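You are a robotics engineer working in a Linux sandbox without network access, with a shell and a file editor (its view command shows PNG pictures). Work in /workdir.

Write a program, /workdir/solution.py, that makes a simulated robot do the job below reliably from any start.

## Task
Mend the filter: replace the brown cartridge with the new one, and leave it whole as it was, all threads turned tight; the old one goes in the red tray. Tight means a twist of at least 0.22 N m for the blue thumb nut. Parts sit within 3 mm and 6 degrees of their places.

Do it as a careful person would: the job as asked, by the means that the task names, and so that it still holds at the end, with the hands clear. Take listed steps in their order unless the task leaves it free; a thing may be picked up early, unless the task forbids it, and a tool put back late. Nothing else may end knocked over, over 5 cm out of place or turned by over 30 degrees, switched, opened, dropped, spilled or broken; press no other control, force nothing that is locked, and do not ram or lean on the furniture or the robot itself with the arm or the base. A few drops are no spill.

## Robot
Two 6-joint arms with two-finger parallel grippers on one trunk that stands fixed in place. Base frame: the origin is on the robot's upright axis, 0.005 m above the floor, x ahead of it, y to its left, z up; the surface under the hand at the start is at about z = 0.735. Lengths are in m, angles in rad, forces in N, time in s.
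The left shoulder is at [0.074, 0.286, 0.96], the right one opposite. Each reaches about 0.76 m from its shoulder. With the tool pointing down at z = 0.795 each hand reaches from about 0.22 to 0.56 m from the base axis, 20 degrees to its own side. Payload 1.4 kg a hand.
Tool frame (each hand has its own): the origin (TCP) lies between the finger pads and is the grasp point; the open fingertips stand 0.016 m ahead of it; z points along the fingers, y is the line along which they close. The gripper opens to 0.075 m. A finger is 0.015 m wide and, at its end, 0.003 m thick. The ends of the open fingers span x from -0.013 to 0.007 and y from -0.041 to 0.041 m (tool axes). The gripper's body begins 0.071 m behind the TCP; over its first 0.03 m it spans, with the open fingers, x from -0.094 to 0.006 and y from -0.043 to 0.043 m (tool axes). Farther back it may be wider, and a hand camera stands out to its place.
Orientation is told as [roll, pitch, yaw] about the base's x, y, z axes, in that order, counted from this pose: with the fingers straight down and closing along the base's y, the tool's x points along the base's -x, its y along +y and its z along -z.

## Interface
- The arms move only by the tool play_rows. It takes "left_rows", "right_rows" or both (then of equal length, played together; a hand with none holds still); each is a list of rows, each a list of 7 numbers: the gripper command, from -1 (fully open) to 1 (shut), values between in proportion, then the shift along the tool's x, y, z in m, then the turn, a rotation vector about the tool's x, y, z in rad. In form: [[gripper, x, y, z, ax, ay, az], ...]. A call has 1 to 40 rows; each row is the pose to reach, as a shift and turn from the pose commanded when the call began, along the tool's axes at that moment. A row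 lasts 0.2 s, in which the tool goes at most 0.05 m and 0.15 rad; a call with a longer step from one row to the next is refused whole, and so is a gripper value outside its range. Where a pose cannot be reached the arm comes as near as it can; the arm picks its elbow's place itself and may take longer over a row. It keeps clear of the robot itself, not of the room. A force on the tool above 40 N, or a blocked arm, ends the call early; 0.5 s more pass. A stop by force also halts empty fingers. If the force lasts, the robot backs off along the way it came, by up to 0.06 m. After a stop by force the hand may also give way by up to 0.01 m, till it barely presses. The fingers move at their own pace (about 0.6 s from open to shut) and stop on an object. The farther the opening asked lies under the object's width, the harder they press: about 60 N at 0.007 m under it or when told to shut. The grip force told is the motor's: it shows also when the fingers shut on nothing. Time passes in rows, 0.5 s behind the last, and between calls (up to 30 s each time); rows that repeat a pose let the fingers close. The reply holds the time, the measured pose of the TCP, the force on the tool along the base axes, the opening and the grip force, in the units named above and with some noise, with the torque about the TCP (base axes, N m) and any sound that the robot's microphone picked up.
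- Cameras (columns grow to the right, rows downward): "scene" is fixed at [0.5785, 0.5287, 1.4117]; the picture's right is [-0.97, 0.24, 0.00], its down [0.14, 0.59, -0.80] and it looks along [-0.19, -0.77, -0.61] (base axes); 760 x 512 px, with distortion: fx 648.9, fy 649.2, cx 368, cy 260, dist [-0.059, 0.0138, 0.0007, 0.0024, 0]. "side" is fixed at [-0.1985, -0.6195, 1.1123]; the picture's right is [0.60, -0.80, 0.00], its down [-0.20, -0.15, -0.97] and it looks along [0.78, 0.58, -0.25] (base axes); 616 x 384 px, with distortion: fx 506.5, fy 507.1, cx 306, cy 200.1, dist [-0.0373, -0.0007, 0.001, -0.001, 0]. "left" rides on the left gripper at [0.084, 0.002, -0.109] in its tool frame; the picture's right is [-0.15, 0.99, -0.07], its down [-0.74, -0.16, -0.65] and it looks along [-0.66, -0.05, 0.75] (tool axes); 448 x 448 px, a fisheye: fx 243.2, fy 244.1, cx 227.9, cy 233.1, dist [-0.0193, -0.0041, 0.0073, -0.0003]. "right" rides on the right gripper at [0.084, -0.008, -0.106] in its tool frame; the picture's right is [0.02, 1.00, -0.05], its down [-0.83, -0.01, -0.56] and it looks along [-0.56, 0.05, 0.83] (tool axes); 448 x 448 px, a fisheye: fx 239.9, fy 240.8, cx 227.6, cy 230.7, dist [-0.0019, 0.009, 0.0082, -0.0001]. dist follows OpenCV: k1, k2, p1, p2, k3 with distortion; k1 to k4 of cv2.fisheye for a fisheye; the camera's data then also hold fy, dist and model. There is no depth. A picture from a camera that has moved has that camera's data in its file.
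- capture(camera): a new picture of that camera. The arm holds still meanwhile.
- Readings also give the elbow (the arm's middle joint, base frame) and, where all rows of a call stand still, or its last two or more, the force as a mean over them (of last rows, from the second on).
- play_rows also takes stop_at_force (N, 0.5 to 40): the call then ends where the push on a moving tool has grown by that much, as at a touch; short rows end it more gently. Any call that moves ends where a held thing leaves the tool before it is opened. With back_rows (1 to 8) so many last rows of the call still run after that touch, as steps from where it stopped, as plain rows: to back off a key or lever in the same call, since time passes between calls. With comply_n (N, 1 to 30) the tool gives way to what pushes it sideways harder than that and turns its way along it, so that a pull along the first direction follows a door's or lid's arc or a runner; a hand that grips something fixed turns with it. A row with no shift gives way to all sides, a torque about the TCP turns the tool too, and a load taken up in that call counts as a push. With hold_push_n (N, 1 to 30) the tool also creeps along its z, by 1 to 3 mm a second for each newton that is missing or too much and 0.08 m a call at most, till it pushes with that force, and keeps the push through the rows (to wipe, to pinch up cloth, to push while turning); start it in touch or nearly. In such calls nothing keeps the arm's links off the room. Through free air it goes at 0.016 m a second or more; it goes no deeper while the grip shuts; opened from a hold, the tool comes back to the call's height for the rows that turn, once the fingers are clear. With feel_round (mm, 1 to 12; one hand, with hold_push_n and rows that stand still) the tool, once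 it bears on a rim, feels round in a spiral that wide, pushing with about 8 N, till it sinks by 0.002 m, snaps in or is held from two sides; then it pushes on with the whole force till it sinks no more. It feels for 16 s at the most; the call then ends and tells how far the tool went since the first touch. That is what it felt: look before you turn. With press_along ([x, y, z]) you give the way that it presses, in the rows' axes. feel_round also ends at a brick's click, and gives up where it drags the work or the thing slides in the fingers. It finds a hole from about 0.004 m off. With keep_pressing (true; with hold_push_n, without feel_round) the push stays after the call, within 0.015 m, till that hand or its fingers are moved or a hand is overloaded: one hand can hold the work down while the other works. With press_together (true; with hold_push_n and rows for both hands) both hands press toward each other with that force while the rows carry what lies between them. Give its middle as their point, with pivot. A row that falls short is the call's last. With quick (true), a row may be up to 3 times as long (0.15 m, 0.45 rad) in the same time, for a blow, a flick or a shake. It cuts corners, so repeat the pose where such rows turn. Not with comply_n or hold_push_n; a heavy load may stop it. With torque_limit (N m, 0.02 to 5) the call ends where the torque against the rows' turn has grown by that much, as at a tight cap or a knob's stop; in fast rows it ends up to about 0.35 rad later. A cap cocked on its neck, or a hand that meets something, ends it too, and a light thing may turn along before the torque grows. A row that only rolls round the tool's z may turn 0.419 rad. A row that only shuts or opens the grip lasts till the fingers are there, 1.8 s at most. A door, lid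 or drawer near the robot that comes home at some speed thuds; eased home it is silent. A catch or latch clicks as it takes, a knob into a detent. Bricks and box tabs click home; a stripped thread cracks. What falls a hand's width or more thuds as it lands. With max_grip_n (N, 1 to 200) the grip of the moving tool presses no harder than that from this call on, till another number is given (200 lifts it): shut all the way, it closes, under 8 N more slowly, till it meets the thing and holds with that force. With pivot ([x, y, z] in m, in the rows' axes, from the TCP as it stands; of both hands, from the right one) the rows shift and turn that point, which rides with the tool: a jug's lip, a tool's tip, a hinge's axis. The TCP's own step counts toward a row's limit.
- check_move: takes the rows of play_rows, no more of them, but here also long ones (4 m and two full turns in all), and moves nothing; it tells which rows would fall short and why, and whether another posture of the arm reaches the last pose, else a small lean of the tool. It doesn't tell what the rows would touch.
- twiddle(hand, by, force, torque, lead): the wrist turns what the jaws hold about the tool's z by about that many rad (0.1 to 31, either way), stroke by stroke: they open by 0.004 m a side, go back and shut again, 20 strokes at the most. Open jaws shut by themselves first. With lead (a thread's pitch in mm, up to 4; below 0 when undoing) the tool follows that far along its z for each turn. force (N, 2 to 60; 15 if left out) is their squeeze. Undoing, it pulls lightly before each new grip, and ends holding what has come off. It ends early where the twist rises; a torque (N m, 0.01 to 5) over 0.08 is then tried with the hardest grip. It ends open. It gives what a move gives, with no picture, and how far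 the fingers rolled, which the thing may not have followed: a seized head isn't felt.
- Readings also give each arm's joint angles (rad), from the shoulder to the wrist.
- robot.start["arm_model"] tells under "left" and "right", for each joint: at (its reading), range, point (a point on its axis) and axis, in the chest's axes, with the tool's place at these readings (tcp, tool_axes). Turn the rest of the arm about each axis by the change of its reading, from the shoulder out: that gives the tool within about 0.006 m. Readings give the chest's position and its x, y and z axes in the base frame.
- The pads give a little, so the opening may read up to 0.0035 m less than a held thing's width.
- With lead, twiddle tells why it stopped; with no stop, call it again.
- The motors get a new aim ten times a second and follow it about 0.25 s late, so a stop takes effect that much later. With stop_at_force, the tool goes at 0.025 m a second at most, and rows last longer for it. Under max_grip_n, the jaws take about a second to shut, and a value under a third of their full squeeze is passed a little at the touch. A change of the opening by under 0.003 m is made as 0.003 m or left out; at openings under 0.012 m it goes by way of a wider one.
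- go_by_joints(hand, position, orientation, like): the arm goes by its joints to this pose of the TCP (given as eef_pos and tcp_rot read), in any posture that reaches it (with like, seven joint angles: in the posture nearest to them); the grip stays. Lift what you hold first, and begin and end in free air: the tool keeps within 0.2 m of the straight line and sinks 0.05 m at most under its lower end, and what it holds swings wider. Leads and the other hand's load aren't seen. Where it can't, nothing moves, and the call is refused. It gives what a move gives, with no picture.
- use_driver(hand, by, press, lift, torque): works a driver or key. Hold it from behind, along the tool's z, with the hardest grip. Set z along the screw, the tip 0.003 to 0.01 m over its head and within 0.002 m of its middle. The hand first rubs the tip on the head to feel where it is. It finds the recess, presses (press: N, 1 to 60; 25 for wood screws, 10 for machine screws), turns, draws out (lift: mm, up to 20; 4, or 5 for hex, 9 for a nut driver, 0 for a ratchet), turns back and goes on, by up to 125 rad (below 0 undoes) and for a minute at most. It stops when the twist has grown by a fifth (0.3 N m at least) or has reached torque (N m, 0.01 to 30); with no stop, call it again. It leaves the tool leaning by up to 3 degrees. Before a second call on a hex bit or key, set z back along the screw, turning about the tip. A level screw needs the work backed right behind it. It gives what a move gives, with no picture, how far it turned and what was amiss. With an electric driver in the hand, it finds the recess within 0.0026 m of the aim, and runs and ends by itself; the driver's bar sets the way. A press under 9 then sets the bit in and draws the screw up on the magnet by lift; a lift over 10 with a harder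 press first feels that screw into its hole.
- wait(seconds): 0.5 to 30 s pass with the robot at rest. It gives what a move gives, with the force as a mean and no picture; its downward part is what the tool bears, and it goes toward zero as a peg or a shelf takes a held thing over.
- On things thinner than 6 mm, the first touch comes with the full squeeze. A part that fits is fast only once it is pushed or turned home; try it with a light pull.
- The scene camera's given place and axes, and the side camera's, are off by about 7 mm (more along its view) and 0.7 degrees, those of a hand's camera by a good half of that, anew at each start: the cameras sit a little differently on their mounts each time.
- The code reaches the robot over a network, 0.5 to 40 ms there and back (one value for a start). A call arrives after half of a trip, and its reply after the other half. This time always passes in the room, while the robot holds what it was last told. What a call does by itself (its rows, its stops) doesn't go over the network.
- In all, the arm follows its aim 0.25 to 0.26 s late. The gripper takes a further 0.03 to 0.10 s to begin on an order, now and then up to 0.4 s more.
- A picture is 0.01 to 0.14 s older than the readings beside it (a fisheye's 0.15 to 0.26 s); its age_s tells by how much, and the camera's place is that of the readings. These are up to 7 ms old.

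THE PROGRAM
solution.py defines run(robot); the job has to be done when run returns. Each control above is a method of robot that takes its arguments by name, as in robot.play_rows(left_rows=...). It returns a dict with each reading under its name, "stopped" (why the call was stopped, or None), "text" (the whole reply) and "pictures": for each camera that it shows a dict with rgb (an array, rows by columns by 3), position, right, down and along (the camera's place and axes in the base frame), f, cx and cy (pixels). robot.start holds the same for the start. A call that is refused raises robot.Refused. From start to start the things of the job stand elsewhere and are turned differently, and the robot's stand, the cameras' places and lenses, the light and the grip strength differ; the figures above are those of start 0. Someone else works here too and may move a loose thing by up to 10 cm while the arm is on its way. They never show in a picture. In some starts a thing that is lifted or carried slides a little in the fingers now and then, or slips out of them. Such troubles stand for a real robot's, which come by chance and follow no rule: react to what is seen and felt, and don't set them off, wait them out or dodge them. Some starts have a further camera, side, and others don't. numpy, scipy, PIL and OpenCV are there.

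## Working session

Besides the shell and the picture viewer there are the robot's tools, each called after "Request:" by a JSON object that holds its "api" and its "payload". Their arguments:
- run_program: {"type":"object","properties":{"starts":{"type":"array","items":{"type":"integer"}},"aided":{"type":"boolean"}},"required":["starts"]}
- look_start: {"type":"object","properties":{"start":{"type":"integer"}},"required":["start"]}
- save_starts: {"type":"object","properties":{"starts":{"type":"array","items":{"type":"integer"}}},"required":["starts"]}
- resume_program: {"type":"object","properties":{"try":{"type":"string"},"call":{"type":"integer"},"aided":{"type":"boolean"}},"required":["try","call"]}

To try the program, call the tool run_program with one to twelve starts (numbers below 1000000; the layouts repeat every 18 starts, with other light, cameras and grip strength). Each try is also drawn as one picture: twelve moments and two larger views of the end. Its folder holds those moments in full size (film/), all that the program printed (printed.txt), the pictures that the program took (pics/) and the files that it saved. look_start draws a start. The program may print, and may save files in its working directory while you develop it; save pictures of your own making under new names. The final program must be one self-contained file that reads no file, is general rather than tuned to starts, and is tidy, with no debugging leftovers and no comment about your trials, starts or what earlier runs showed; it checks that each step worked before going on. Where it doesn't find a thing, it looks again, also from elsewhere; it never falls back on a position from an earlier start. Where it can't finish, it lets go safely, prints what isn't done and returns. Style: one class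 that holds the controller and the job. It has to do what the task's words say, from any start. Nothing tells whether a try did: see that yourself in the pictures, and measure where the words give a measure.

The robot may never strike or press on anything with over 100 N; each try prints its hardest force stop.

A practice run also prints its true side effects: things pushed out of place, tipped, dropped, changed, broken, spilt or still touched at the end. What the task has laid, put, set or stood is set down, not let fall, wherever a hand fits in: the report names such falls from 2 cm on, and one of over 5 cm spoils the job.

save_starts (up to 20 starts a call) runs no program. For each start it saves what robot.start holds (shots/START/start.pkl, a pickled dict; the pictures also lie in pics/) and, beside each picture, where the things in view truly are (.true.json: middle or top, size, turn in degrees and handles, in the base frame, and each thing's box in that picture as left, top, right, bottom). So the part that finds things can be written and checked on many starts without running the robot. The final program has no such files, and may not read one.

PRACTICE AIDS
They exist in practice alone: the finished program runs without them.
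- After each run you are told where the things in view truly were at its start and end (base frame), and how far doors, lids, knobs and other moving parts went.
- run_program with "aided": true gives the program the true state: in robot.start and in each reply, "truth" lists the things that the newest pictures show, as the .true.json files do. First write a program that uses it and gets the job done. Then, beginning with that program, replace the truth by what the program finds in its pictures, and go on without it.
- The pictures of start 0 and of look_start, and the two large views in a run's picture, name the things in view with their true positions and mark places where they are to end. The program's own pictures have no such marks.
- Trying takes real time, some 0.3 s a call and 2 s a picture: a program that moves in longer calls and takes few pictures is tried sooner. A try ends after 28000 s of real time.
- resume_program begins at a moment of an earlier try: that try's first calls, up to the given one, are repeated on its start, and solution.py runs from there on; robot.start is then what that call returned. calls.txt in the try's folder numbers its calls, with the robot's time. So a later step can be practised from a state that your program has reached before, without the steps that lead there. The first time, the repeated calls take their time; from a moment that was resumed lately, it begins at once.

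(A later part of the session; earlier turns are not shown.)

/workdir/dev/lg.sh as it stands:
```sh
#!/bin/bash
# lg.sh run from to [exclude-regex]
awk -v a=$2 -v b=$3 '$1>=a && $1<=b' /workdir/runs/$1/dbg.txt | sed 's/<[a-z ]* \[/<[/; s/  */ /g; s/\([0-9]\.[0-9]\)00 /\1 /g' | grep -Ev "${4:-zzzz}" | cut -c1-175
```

Request:
{"api": "run_program", "payload": {"starts": [18,27,28,32,33,34,35,36], "aided": true}}

```text
start 18: the program ran to its end; ended at 1382 s after 1274 calls; force stops 1, the hardest at 40 N; side effects: none; picture: runs/022_start18/film.png
truly, at the start (base frame, m): white filter base middle [0.466, -0.036, 0.813], turned -116.0 degrees; new cartridge middle [0.63, -0.037, 0.778], turned 57.0 degrees; orange pressure plate middle [0.459, -0.021, 0.854], turned -116.0 degrees; clear flask middle [0.459, -0.021, 0.815], turned -116.0 degrees; black sealing washer middle [0.459, -0.021, 0.874], turned -116.0 degrees; blue thumb nut middle [0.459, -0.021, 0.893], turned -18.0 degrees; brown cartridge middle [0.459, -0.021, 0.804], turned -116.0 degrees; scrap top [0.389, -0.24, 0.739], turned 79.0 degrees; binder clip middle [0.255, -0.085, 0.744], turned -87.0 degrees; red tray middle [0.389, -0.24, 0.749], turned 79.0 degrees
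truly, at the end (base frame, m): white filter base middle [0.461, -0.04, 0.813], turned -122.0 degrees; new cartridge middle [0.455, -0.024, 0.804], turned -32.0 degrees; orange pressure plate middle [0.455, -0.024, 0.854], turned -145.0 degrees; clear flask middle [0.456, -0.024, 0.815], turned 59.0 degrees; black sealing washer middle [0.456, -0.024, 0.874], turned -117.0 degrees; blue thumb nut middle [0.456, -0.024, 0.892], turned -48.0 degrees; brown cartridge middle [0.396, -0.24, 0.782], turned 171.0 degrees; scrap top [0.389, -0.24, 0.739], turned 79.0 degrees; red tray middle [0.389, -0.24, 0.749], turned 79.0 degrees
Trying again, because the arm met something on its way.
Trying again, because the arm met something on its way.
Trying again, because the flask does not sit down in its place.
Trying again, because the flask does not sit down in its place.
Trying again, because the arm met something on its way.
The filter is mended and the old cartridge is in the tray.

start 27: the program ran to its end; ended at 580 s after 350 calls; force stops 0; side effects: wr filter nut on the floor; picture: runs/022_start27/film.png
truly, at the start (base frame, m): white filter base middle [0.464, 0.116, 0.819], turned -117.0 degrees; new cartridge middle [0.589, 0.207, 0.784], turned 155.0 degrees; orange pressure plate middle [0.458, 0.131, 0.861], turned -117.0 degrees; clear flask middle [0.458, 0.131, 0.822], turned -117.0 degrees; black sealing washer middle [0.458, 0.131, 0.881], turned -117.0 degrees; blue thumb nut middle [0.458, 0.131, 0.899], turned -117.0 degrees; brown cartridge middle [0.458, 0.131, 0.81], turned -117.0 degrees; scrap top [0.554, -0.248, 0.746], turned -110.0 degrees; binder clip middle [0.308, 0.078, 0.75], turned -43.0 degrees; red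 tray middle [0.554, -0.248, 0.756], turned -110.0 degrees
truly, at the end (base frame, m): white filter base middle [0.464, 0.116, 0.819], turned -117.0 degrees; new cartridge middle [0.589, 0.207, 0.784], turned 155.0 degrees; orange pressure plate middle [0.458, 0.131, 0.861], turned -117.0 degrees; clear flask middle [0.458, 0.131, 0.822], turned -117.0 degrees; black sealing washer middle [0.458, 0.131, 0.881], turned -117.0 degrees; blue thumb nut middle [-0.543, 0.756, 0.017], turned 80.0 degrees; brown cartridge middle [0.458, 0.131, 0.81], turned -117.0 degrees; scrap top [0.554, -0.248, 0.746], turned -110.0 degrees
Trying again, because the nut slipped out of the fingers.
Trying again, because the nut is lost.
Trying again, because the nut is lost.
Trying again, because the nut is lost.
Stopped, because the nut is lost. Not done: take off the nut; take off the washer; take off the flask; take off the plate; put the old cartridge in the tray; fit the new cartridge; fit the plate; fit the flask; fit the washer; fit the nut.

start 28: the program ran to its end; ended at 1001 s after 866 calls; force stops 0; side effects: none; picture: runs/022_start28/film.png
truly, at the start (base frame, m): white filter base middle [0.439, 0.211, 0.813], turned -87.0 degrees; new cartridge middle [0.479, 0.42, 0.778], turned 97.0 degrees; orange pressure plate middle [0.426, 0.221, 0.855], turned -87.0 degrees; clear flask middle [0.426, 0.221, 0.816], turned -87.0 degrees; black sealing washer middle [0.426, 0.221, 0.875], turned -87.0 degrees; blue thumb nut middle [0.426, 0.221, 0.895], turned -144.0 degrees; brown cartridge middle [0.426, 0.221, 0.804], turned -87.0 degrees; scrap top [0.485, -0.154, 0.74], turned -92.0 degrees; red tray middle [0.485, -0.154, 0.75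], turned -92.0 degrees; binder clip middle [0.194, 0.102, 0.744], turned -110.0 degrees
truly, at the end (base frame, m): white filter base middle [0.444, 0.216, 0.813], turned -100.0 degrees; new cartridge middle [0.434, 0.229, 0.804], turned 51.0 degrees; orange pressure plate middle [0.434, 0.229, 0.855], turned -99.0 degrees; clear flask middle [0.434, 0.229, 0.816], turned -100.0 degrees; black sealing washer middle [0.434, 0.229, 0.875], turned -101.0 degrees; blue thumb nut middle [0.434, 0.229, 0.893], turned -4.0 degrees; brown cartridge middle [0.494, -0.163, 0.782], turned -102.0 degrees; scrap top [0.485, -0.154, 0.74], turned -92.0 degrees
Trying again, because the new cartridge slipped out of the fingers.
Trying again, because the flask could not be gripped.
Trying again, because the nut slipped out of the fingers.
The filter is mended and the old cartridge is in the tray.

start 32: the program ran to its end; ended at 982 s after 853 calls; force stops 4, the hardest at 47 N; side effects: none; picture: runs/022_start32/film.png
truly, at the start (base frame, m): white filter base middle [0.476, -0.073, 0.81], turned -108.0 degrees; new cartridge middle [0.644, -0.12, 0.775], turned 65.0 degrees; orange pressure plate middle [0.467, -0.059, 0.851], turned -108.0 degrees; clear flask middle [0.467, -0.059, 0.812], turned -108.0 degrees; black sealing washer middle [0.467, -0.059, 0.871], turned -108.0 degrees; blue thumb nut middle [0.467, -0.059, 0.889], turned -108.0 degrees; brown cartridge middle [0.467, -0.059, 0.801], turned -108.0 degrees; scrap top [0.333, -0.501, 0.736], turned -142.0 degrees; binder clip middle [0.304, -0.059, 0.741], turned -62.0 degrees; red tray middle [0.333, -0.501, 0.746], turned -142.0 degrees
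truly, at the end (base frame, m): white filter base middle [0.477, -0.073, 0.81], turned -107.0 degrees; new cartridge middle [0.468, -0.059, 0.801], turned 8.0 degrees; orange pressure plate middle [0.468, -0.058, 0.851], turned -112.0 degrees; clear flask middle [0.469, -0.059, 0.812], turned -102.0 degrees; black sealing washer middle [0.469, -0.059, 0.871], turned -102.0 degrees; blue thumb nut middle [0.425, -0.127, 0.745], turned -93.0 degrees; brown cartridge middle [0.337, -0.504, 0.779], turned -122.0 degrees; scrap top [0.333, -0.501, 0.736], turned -142.0 degrees; red tray middle [0.333, -0.501, 0.746], turned -142.0 degrees
Trying again, because the plate slipped out of the fingers.
Trying again, because the arm met something on its way.
Trying again, because the nut slipped out of the fingers.
Trying again, because the arm met something on its way.
Trying again, because the arm met something on its way.
Trying again, because the arm met something on its way.
Stopped, because the arm met something on its way. Not done: fit the nut.

start 33: the program ran to its end; ended at 1109 s after 927 calls; force stops 0; side effects: none; picture: runs/022_start33/film.png
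truly, at the start (base frame, m): white filter base middle [0.438, 0.168, 0.812], turned -94.0 degrees; new cartridge middle [0.606, 0.346, 0.777], turned 91.0 degrees; orange pressure plate middle [0.426, 0.18, 0.853], turned -94.0 degrees; clear flask middle [0.426, 0.18, 0.814], turned -94.0 degrees; black sealing washer middle [0.426, 0.18, 0.873], turned -94.0 degrees; blue thumb nut middle [0.426, 0.18, 0.891], turned -94.0 degrees; brown cartridge middle [0.426, 0.18, 0.803], turned -94.0 degrees; scrap top [0.596, -0.157, 0.738], turned -74.0 degrees; binder clip middle [0.266, 0.108, 0.743], turned -50.0 degrees; red tray middle [0.596, -0.157, 0.748], turned -74.0 degrees
truly, at the end (base frame, m): white filter base middle [0.438, 0.169, 0.812], turned -94.0 degrees; new cartridge middle [0.427, 0.18, 0.803], turned 48.0 degrees; orange pressure plate middle [0.426, 0.18, 0.853], turned -103.0 degrees; clear flask middle [0.427, 0.18, 0.814], turned -94.0 degrees; black sealing washer middle [0.427, 0.18, 0.873], turned 32.0 degrees; blue thumb nut middle [0.426, 0.181, 0.891], turned 44.0 degrees; brown cartridge middle [0.601, -0.16, 0.781], turned -135.0 degrees; scrap top [0.596, -0.157, 0.738], turned -74.0 degrees
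Trying again, because the arm met something on its way.
Trying again, because the washer slipped out of the fingers.
The filter is mended and the old cartridge is in the tray.

start 34: the program ran to its end; ended at 1280 s after 1059 calls; force stops 1, the hardest at 40 N; side effects: none; picture: runs/022_start34/film.png
truly, at the start (base frame, m): white filter base middle [0.46, 0.177, 0.82], turned -75.0 degrees; new cartridge middle [0.409, 0.416, 0.785], turned -160.0 degrees; orange pressure plate middle [0.445, 0.184, 0.862], turned -75.0 degrees; clear flask middle [0.445, 0.184, 0.823], turned -75.0 degrees; black sealing washer middle [0.445, 0.184, 0.882], turned -75.0 degrees; blue thumb nut middle [0.445, 0.184, 0.901], turned -49.0 degrees; brown cartridge middle [0.445, 0.184, 0.811], turned -75.0 degrees; scrap top [0.546, -0.155, 0.747], turned -99.0 degrees; red tray middle [0.546, -0.155, 0.757], turned -99.0 degrees; binder clip middle [0.264, 0.268, 0.751], turned -79.0 degrees
truly, at the end (base frame, m): white filter base middle [0.46, 0.177, 0.82], turned -75.0 degrees; new cartridge middle [0.446, 0.184, 0.811], turned -148.0 degrees; orange pressure plate middle [0.445, 0.184, 0.862], turned -86.0 degrees; clear flask middle [0.445, 0.184, 0.823], turned -83.0 degrees; black sealing washer middle [0.445, 0.184, 0.882], turned -75.0 degrees; blue thumb nut middle [0.445, 0.184, 0.9], turned 155.0 degrees; brown cartridge middle [0.561, -0.171, 0.789], turned -103.0 degrees; scrap top [0.546, -0.155, 0.747], turned -99.0 degrees; binder clip middle [0.264, 0.268, 0.751], turned -79.0 degrees
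Trying again, because the flask slipped out of the fingers.
Trying again, because the old cartridge slipped out of the fingers.
Trying again, because the arm met something on its way.
Trying again, because the new cartridge slipped out of the fingers.
Trying again, because the new cartridge slipped out of the fingers.
Trying again, because the nut slipped out of the fingers.
The filter is mended and the old cartridge is in the tray.

start 35: the program ran to its end; ended at 1395 s after 1209 calls; force stops 0; side effects: none; picture: runs/022_start35/film.png
truly, at the start (base frame, m): white filter base middle [0.433, 0.431, 0.811], turned -129.0 degrees; new cartridge middle [0.45, 0.591, 0.776], turned 88.0 degrees; orange pressure plate middle [0.43, 0.447, 0.853], turned -129.0 degrees; clear flask middle [0.43, 0.447, 0.814], turned -129.0 degrees; black sealing washer middle [0.43, 0.447, 0.873], turned -129.0 degrees; blue thumb nut middle [0.43, 0.447, 0.891], turned 2.0 degrees; brown cartridge middle [0.43, 0.447, 0.802], turned -129.0 degrees; scrap top [0.436, 0.209, 0.738], turned -103.0 degrees; red tray middle [0.436, 0.209, 0.748], turned -103.0 degrees; binder clip middle [0.211, 0.193, 0.742], turned -77.0 degrees
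truly, at the end (base frame, m): white filter base middle [0.43, 0.427, 0.811], turned -134.0 degrees; new cartridge middle [0.428, 0.444, 0.802], turned 87.0 degrees; orange pressure plate middle [0.429, 0.444, 0.853], turned -142.0 degrees; clear flask middle [0.429, 0.443, 0.814], turned -122.0 degrees; black sealing washer middle [0.428, 0.443, 0.873], turned -133.0 degrees; blue thumb nut middle [0.428, 0.443, 0.891], turned -22.0 degrees; brown cartridge middle [0.438, 0.206, 0.78], turned 165.0 degrees; scrap top [0.436, 0.209, 0.738], turned -103.0 degrees
Trying again, because the old cartridge slipped out of the fingers.
Trying again, because the new cartridge slipped out of the fingers.
Trying again, because the flask does not sit down in its place.
Trying again, because the nut slipped out of the fingers.
The filter is mended and the old cartridge is in the tray.

start 36: the program ran to its end; ended at 1275 s after 1098 calls; force stops 1, the hardest at 49 N; side effects: none; picture: runs/022_start36/film.png
truly, at the start (base frame, m): white filter base middle [0.466, -0.036, 0.813], turned -116.0 degrees; new cartridge middle [0.63, -0.037, 0.778], turned 57.0 degrees; orange pressure plate middle [0.459, -0.021, 0.854], turned -116.0 degrees; clear flask middle [0.459, -0.021, 0.815], turned -116.0 degrees; black sealing washer middle [0.459, -0.021, 0.874], turned -116.0 degrees; blue thumb nut middle [0.459, -0.021, 0.893], turned -18.0 degrees; brown cartridge middle [0.459, -0.021, 0.804], turned -116.0 degrees; scrap top [0.389, -0.24, 0.739], turned 79.0 degrees; binder clip middle [0.255, -0.085, 0.744], turned -87.0 degrees; red tray middle [0.389, -0.24, 0.749], turned 79.0 degrees
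truly, at the end (base frame, m): white filter base middle [0.465, -0.036, 0.813], turned -116.0 degrees; new cartridge middle [0.459, -0.02, 0.804], turned -14.0 degrees; orange pressure plate middle [0.459, -0.021, 0.854], turned -121.0 degrees; clear flask middle [0.46, -0.02, 0.815], turned -34.0 degrees; black sealing washer middle [0.459, -0.021, 0.874], turned -110.0 degrees; blue thumb nut middle [0.459, -0.021, 0.892], turned -41.0 degrees; brown cartridge middle [0.396, -0.242, 0.782], turned 170.0 degrees; scrap top [0.39, -0.241, 0.739], turned 78.0 degrees; red tray middle [0.39, -0.241, 0.749], turned 78.0 degrees
Trying again, because the arm met something on its way.
Trying again, because the flask slipped out of the fingers.
Trying again, because the arm met something on its way.
Trying again, because the arm met something on its way.
Trying again, because the nut slipped out of the fingers.
The filter is mended and the old cartridge is in the tray.
```

```bash
cd /workdir; cat > dev/stops.py <<'E'
import re,sys
for r in sys.argv[1:]:
    st=[]; o=[]
    for l in open('/workdir/runs/%s/dbg.txt'%r):
        m=re.match(r'\d+ \d+( +)> (\w+) ?([a-z]*)',l)
        if m: d=len(m[1])-1; st=st[:d]+[m[2]+(':'+m[3] if m[2]=='shift' else '')]
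        if 'STOPPED' in l and 'torque' not in l:
            d=len(re.match(r'\d+ \d+( +)',l)[1])-1; print(r,l.split()[0],'/'.join(st[1:d]),re.sub(r'.*stopped in (row \d+).*?: ',r'\1 ',l)[:60].strip())
        if 'FELT' in l: o.append('%s:%.0f'%(l.split()[0],float(l.split()[-1])))
    print('   felt',r,*o)
E
python3 dev/stops.py $(ls runs | grep ^022)
```

```text
022_start18 314 shift:plate/take/lift row 2 the force on the tool passed its limit at 40 N (the re
   felt 022_start18 657:143 796:143 892:138
   felt 022_start27 205:150 248:152 287:157 326:150
   felt 022_start28 571:138
022_start32 787 shift:nut/recover/turn_over/close_on row 2 the force on the tool passed its limit at 42 N (the re
022_start32 809 shift:nut/recover/turn_over/close_on row 3 the force on the tool passed its limit at 44 N (the re
022_start32 829 shift:nut/recover/turn_over/close_on row 2 the force on the tool passed its limit at 47 N (the re
022_start32 850 shift:nut/recover/turn_over/close_on row 4 the force on the tool passed its limit at 42 N (the re
   felt 022_start32 386:128 689:138
   felt 022_start33 626:138
022_start34 206 shift:flask/take/lift row 10 the held thing left the tool; the commanded pose is n
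022_start34 324 throw_out/shift:old/recover/feel_on_rod row 2 the force on the tool passed its limit at 40 N (the re
022_start34 406 shift:new/recover/turn_over row 8 the held thing left the tool; the commanded pose is no
   felt 022_start34 236:137 323:126 684:138
   felt 022_start35 327:113 705:146 838:137
022_start36 557 shift:flask/recover/turn_over/close_on row 3 the force on the tool passed its limit at 49 N (the re
   felt 022_start36 697:137
```

```bash
cd /workdir && dev/lg.sh 022_start18 636 658 'set_jaws|best_grip' | cut -c1-150; dev/lg.sh 022_start18 306 316 'set_jaws|spot'| cut -c1-150; for r in 18 33 36 32; do grep -B3 "! \(lift\|thread_on\|stand\|discard\) RuntimeError('the arm met" runs/022_start$r/dbg.txt | sed 's/  */ /g' | grep -v "^--" | cut -c1-90 | awk 'NR%4!=3' | head -12; done; grep "<flask" runs/022_start18/dbg.txt | awk '$1>630 && $1<900 {print $1,$(NF-5),$(NF-4),$(NF-3),$NF}' | uniq -f1 | head -30 | tr '\n' ';'
```

```text
636 695 spot filter p=[469.7 -14.2 722.6] q=0.889 s=0.833 tilt[-0.4 -0.2] <[0.467, -0.037] z[0.735, 0.89] y-115.0 t0>
637 697 .play 4 [466.6 -21.1 922.5] w 36.0 F [-1.6, -0.9, -0.3] Mz -0.010
638 697 spot filter p=[468.5 -13.0 722.7] q=0.870 s=0.814 tilt[-0.3 -0.3] <[0.467, -0.037] z[0.735, 0.89] y-115.0 t0>
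639 698 .play 4 [466.3 -20.5 922.5] w 36.0 F [-1.3, -0.9, -0.7] Mz 0.030
640 698 spot filter p=[468.6 -12.5 722.8] q=0.879 s=0.806 tilt[-0.4 -0.2] <[0.467, -0.037] z[0.735, 0.89] y-115.0 t0>
641 700 .play 5 [466.0 -18.6 905.3] w 36.0 F [0.4, 0.1, 0.7] Mz 0.020
642 700 spot filter p=[467.7 -12.2 723.5] q=0.873 s=0.802 tilt[-0.4 -0.3] <[0.467, -0.037] z[0.735, 0.89] y-115.0 t0>
642 700 > lower [466.0 -18.7 907.6] M 0.037
643 701 .play 1 [465.2 -20.4 898.9] miss [-0.8 -1.8 -6.7] [-0.4 0.4 -0.3] w 36.0 F [-2.1, -0.8, -1.0] Mz -0.030
644 701 .play 1 [464.3 -19.2 899.1] miss [-1.7 -0.5 -4.5] [-0.4 0.4 -0.2] w 36.0 F [0.4, -0.6, -1.2] Mz -0.010
645 702 .play 1 [468.8 -16.8 899.5] miss [2.8 1.9 -2.0] [0.3 -0.5 -0.2] w 36.0 F [2.5, 0.4, 1.2] Mz 0.010
646 703 .play 1 [467.6 -17.5 898.8] miss [1.6 1.2 -0.8] [0.2 -0.3 -0.2] w 36.0 F [2.5, 0.8, 1.3] Mz 0.000
647 704 .play 1 [466.4 -18.7 896.9] miss [0.4 0.0 -0.7] [-0.1 0.0 -0.3] w 36.0 F [1.0, 0.3, -0.3] Mz 0.040
648 704 .play 1 [464.6 -19.6 893.8] miss [-1.4 -0.9 -1.8] [-0.4 0.3 -0.2] w 36.0 F [1.5, 0.4, 0.1] Mz -0.020
649 705 .play 1 [465.1 -20.5 889.8] miss [-0.9 -1.8 -3.8] [-0.2 0.3 -0.2] w 36.0 F [3.6, 1.9, 1.3] Mz 0.020
650 706 .play 1 [465.2 -18.8 889.6] miss [-0.8 -0.1 -2.0] [-0.1 0.0 -0.2] w 36.0 F [0.5, 1.2, -0.2] Mz 0.020
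651 706 .play 1 [465.3 -18.8 889.5] miss [-0.7 -0.1 -0.1] [-0.1 0.0 -0.2] w 36.0 F [-1.1, -0.9, 0.2] Mz -0.010
652 707 .play 1 [467.4 -17.6 887.9] miss [1.3 1.1 0.3] [0.3 -0.5 -0.2] w 36.0 F [1.8, 0.1, 1.1] Mz -0.030
653 708 .play 1 [465.6 -19.1 883.4] miss [-0.5 -0.4 -2.1] [0.0 -0.2 -0.3] w 36.0 F [-3.0, -2.3, -1.0] Mz 0.010
654 709 .play 1 [465.3 -18.7 883.5] miss [-0.8 0.0 -0.0] [0.0 -0.2 -0.2] w 36.0 F [0.1, -0.5, -0.1] Mz 0.020
655 710 .play 1 [465.4 -18.8 883.4] miss [-0.7 -0.1 1.9] [0.0 -0.2 -0.2] w 36.0 F [-1.3, -1.8, -0.7] Mz 0.020
656 710 .play 1 [466.7 -18.5 883.5] miss [0.6 0.2 3.9] [0.2 -0.4 -0.2] w 36.0 F [-1.3, -1.5, 0.5] Mz 0.000
657 711 .play 1 [467.5 -17.6 883.7] miss [1.4 1.1 6.1] [0.3 -0.6 -0.1] w 36.0 F [0.4, 0.7, 0.7] Mz 0.010
657 711 < lower True
657 711 FELT 143.141
658 713 .play 6 [467.6 -17.9 898.8] w 36.0 F [0.1, -0.8, -0.9] Mz 0.020
658 713 ! mount RuntimeError('the flask does not sit down in its place')
658 713 > recover flask
306 345 sight plate p=[469.0 -14.7 833.9] q=0.907 r=0.0 tilt[-0.1 0.2] <[0.46, -0.022] z[0.846, 0.862] y-113.0 t0>
307 347 .play 6 [466.3 -16.5 878.5] w 38.8 F [0.3, -0.3, 0.9] Mz -0.030
308 347 sight plate p=[468.8 -17.1 834.2] q=0.956 r=0.0 tilt[0.2 0.0] <[0.46, -0.022] z[0.846, 0.862] y-113.0 t0>
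309 348 .play 4 [464.2 -20.1 862.6] w 38.8 F [-2.0, -1.6, 0.2] Mz -0.030
310 348 sight plate p=[468.2 -17.1 834.8] q=0.949 r=0.0 tilt[0.1 0.0] <[0.46, -0.022] z[0.846, 0.862] y-113.0 t0>
311 350 .play 4 [464.7 -20.0 858.6] w 38.8 F [0.1, 0.0, 1.3] Mz 0.020
312 350 sight plate p=[468.0 -16.9 835.1] q=0.931 r=0.001 tilt[0.2 0.0] <[0.46, -0.022] z[0.846, 0.862] y-113.0 t0>
313 352 .play 2 [464.4 -18.6 858.7] w 20.3 F [1.3, 0.1, 2.6] Mz -0.040
313 352 < close_on True
313 352 > lift
313 352 > at_rod [467.6 -16.3 835.1]
313 352 < at_rod True
314 352 STOPPED stopped in row 2 (right hand): the force on the tool passed its limit at 40 N (the readings are from after the stop); the commanded po
314 352 .play 11 [464.3 -19.2 859.4] w 20.3 F [-1.0, -0.8, 0.1] Mz -0.020
315 354 .play 5 [464.3 -19.2 859.3] w 20.3 F [-0.6, 0.6, -0.4] Mz -0.010
315 354 ! lift RuntimeError('the arm met something on its way')
315 354 ! take RuntimeError('the arm met something on its way')
315 354 > recover plate
315 354 > lift
315 354 > at_rod [467.5 -17.0 835.7]
315 354 < at_rod True
316 357 .play 11 [464.2 -20.1 909.4] w 20.3 F [-2.5, -1.6, -1.1] Mz 0.030
316 357 > at_rod [580.2 -142.4 721.9]
316 357 < at_rod False
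316 357 > at_rod [430.2 137.6 721.9]
316 357 < at_rod False
316 357 > at_rod [580.2 -182.4 721.9]
316 357 < at_rod False
316 357 > at_rod [590.2 -222.4 721.9]
316 357 < at_rod False
316 357 > at_rod [610.2 -162.4 721.9]
316 357 < at_rod False
316 357 > at_rod [540.2 -152.4 721.9]
316 357 < at_rod False
316 357 > at_rod [410.2 167.6 721.9]
316 357 < at_rod False
316 357 > at_rod [470.2 137.6 721.9]
316 357 < at_rod False
316 357 > at_rod [590.2 -262.4 721.9]
316 357 < at_rod False
316 357 > at_rod [620.2 -202.4 721.9]
316 357 < at_rod False
316 357 > at_rod [570.2 -312.4 721.9]
316 357 < at_rod False
316 357 > at_rod [450.2 167.6 721.9]
316 357 < at_rod False
316 357 > at_rod [510.2 137.6 721.9]
316 357 < at_rod False
316 357 > at_rod [520.2 -402.4 721.9]
316 357 < at_rod False
316 357 > at_rod [400.2 -402.4 721.9]
316 357 < at_rod False
316 357 > at_rod [470.2 -412.4 721.9]
316 357 < at_rod False
316 357 > at_rod [490.2 167.6 721.9]
316 357 < at_rod False
316 357 > at_rod [650.2 -152.4 721.9]
316 357 < at_rod False
316 357 > at_rod [550.2 127.6 721.9]
316 357 < at_rod False
316 357 > at_rod [610.2 -122.4 721.9]
316 357 < at_rod False
316 357 > at_rod [430.2 197.6 721.9]
316 357 < at_rod False
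316 357 > at_rod [550.2 -362.4 721.9]
316 357 < at_rod False
316 357 > at_rod [550.2 -202.4 721.9]
316 357 < at_rod False
316 357 > at_rod [620.2 -242.4 721.9]
316 357 < at_rod False
316 357 > at_rod [580.2 107.6 721.9]
316 357 < at_rod False
316 357 > at_rod [470.2 197.6 721.9]
316 357 < at_rod False
316 357 > at_rod [530.2 167.6 721.9]
316 357 < at_rod False
316 357 > at_rod [430.2 -422.4 721.9]
316 357 < at_rod False
316 357 > at_rod [560.2 -242.4 721.9]
316 357 < at_rod False
316 357 > at_rod [550.2 -282.4 721.9]
316 357 < at_rod False
316 357 > stand [580.2 -182.4 721.9] 0.222
314 352 STOPPED stopped in row 2 (right hand): the force on the tool passed its limit at 4
314 352 .play 11 [464.3 -19.2 859.4] w 20.300 F [-1.0, -0.8, 0.1] Mz -0.020
315 354 ! lift RuntimeError('the arm met something on its way')
432 490 DROP new cartridge True
432 490 .play 13 [630.7 -36.4 897.6] w 40.600 F [-3.7, -1.5, -0.3] Mz -0.020
433 492 ! thread_on RuntimeError('the arm met something on its way')
913 964 DROP washer True
913 964 .play 13 [377.6 124.8 823.1] w 26.200 F [0.4, -0.4, 1.8] Mz 0.030
914 966 ! thread_on RuntimeError('the arm met something on its way')
406 511 DROP new cartridge True
406 511 .play 13 [615.7 349.2 883.8] w 42.100 F [-6.6, -1.4, -1.4] Mz -0.020
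407 513 ! thread_on RuntimeError('the arm met something on its way')
362 426 DROP new cartridge True
362 426 .play 13 [637.6 -34.3 883.2] w 40.700 F [0.7, 0.7, 1.3] Mz -0.010
363 428 ! thread_on RuntimeError('the arm met something on its way')
718 816 DROP washer True
718 816 .play 13 [362.3 107.1 815.4] w 26.300 F [-1.2, -1.8, 1.6] Mz 0.000
719 818 ! thread_on RuntimeError('the arm met something on its way')
432 507 DROP old cartridge False
432 507 .play 23 [467.9 -61.7 859.8] w 75.100 F [-0.2, -0.3, -1.0] Mz 0.020
433 510 ! lift RuntimeError('the arm met something on its way')
664 [0.459, -0.023] z[0.761, t0>;678 [0.454, -0.025] z[0.891, t1>;682 [0.455, -0.016] z[0.907, t1>;684 [0.46, -0.022] z[0.896, t1>;686 [0.46, -0.024] z[0.899, t1>;689 [0.463, -0.022] z[0.859, t1>;692 [0.462, -0.022] z[0.815, t9>;694 [0.462, -0.02] z[0.814, t9>;696 [0.461, -0.021] z[0.794, t6>;698 [0.458, -0.02] z[0.791, t3>;715 [0.458, -0.02] z[0.768, t2>;731 [0.457, -0.021] z[0.912, t2>;733 [0.461, -0.024] z[0.903, t1>;736 [0.464, -0.022] z[0.853, t1>;738 [0.461, -0.023] z[0.852, t1>;740 [0.462, -0.022] z[0.812, t1>;743 [0.461, -0.023] z[0.797, t2>;745 [0.461, -0.022] z[0.795, t2>;766 [0.46, -0.021] z[0.761, t1>;803 [0.46, -0.021] z[0.761, t0>;817 [0.455, -0.023] z[0.89, t0>;821 [0.455, -0.018] z[0.91, t1>;823 [0.459, -0.018] z[0.899, t1>;825 [0.46, -0.023] z[0.899, t1>;828 [0.463, -0.022] z[0.857, t1>;831 [0.468, -0.024] z[0.846, t5>;833 [0.457, -0.021] z[0.784, t2>;835 [0.457, -0.021] z[0.786, t0>;837 [0.456, -0.02] z[0.79, t0>;848 [0.46, -0.02] z[0.784, t1>;
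```

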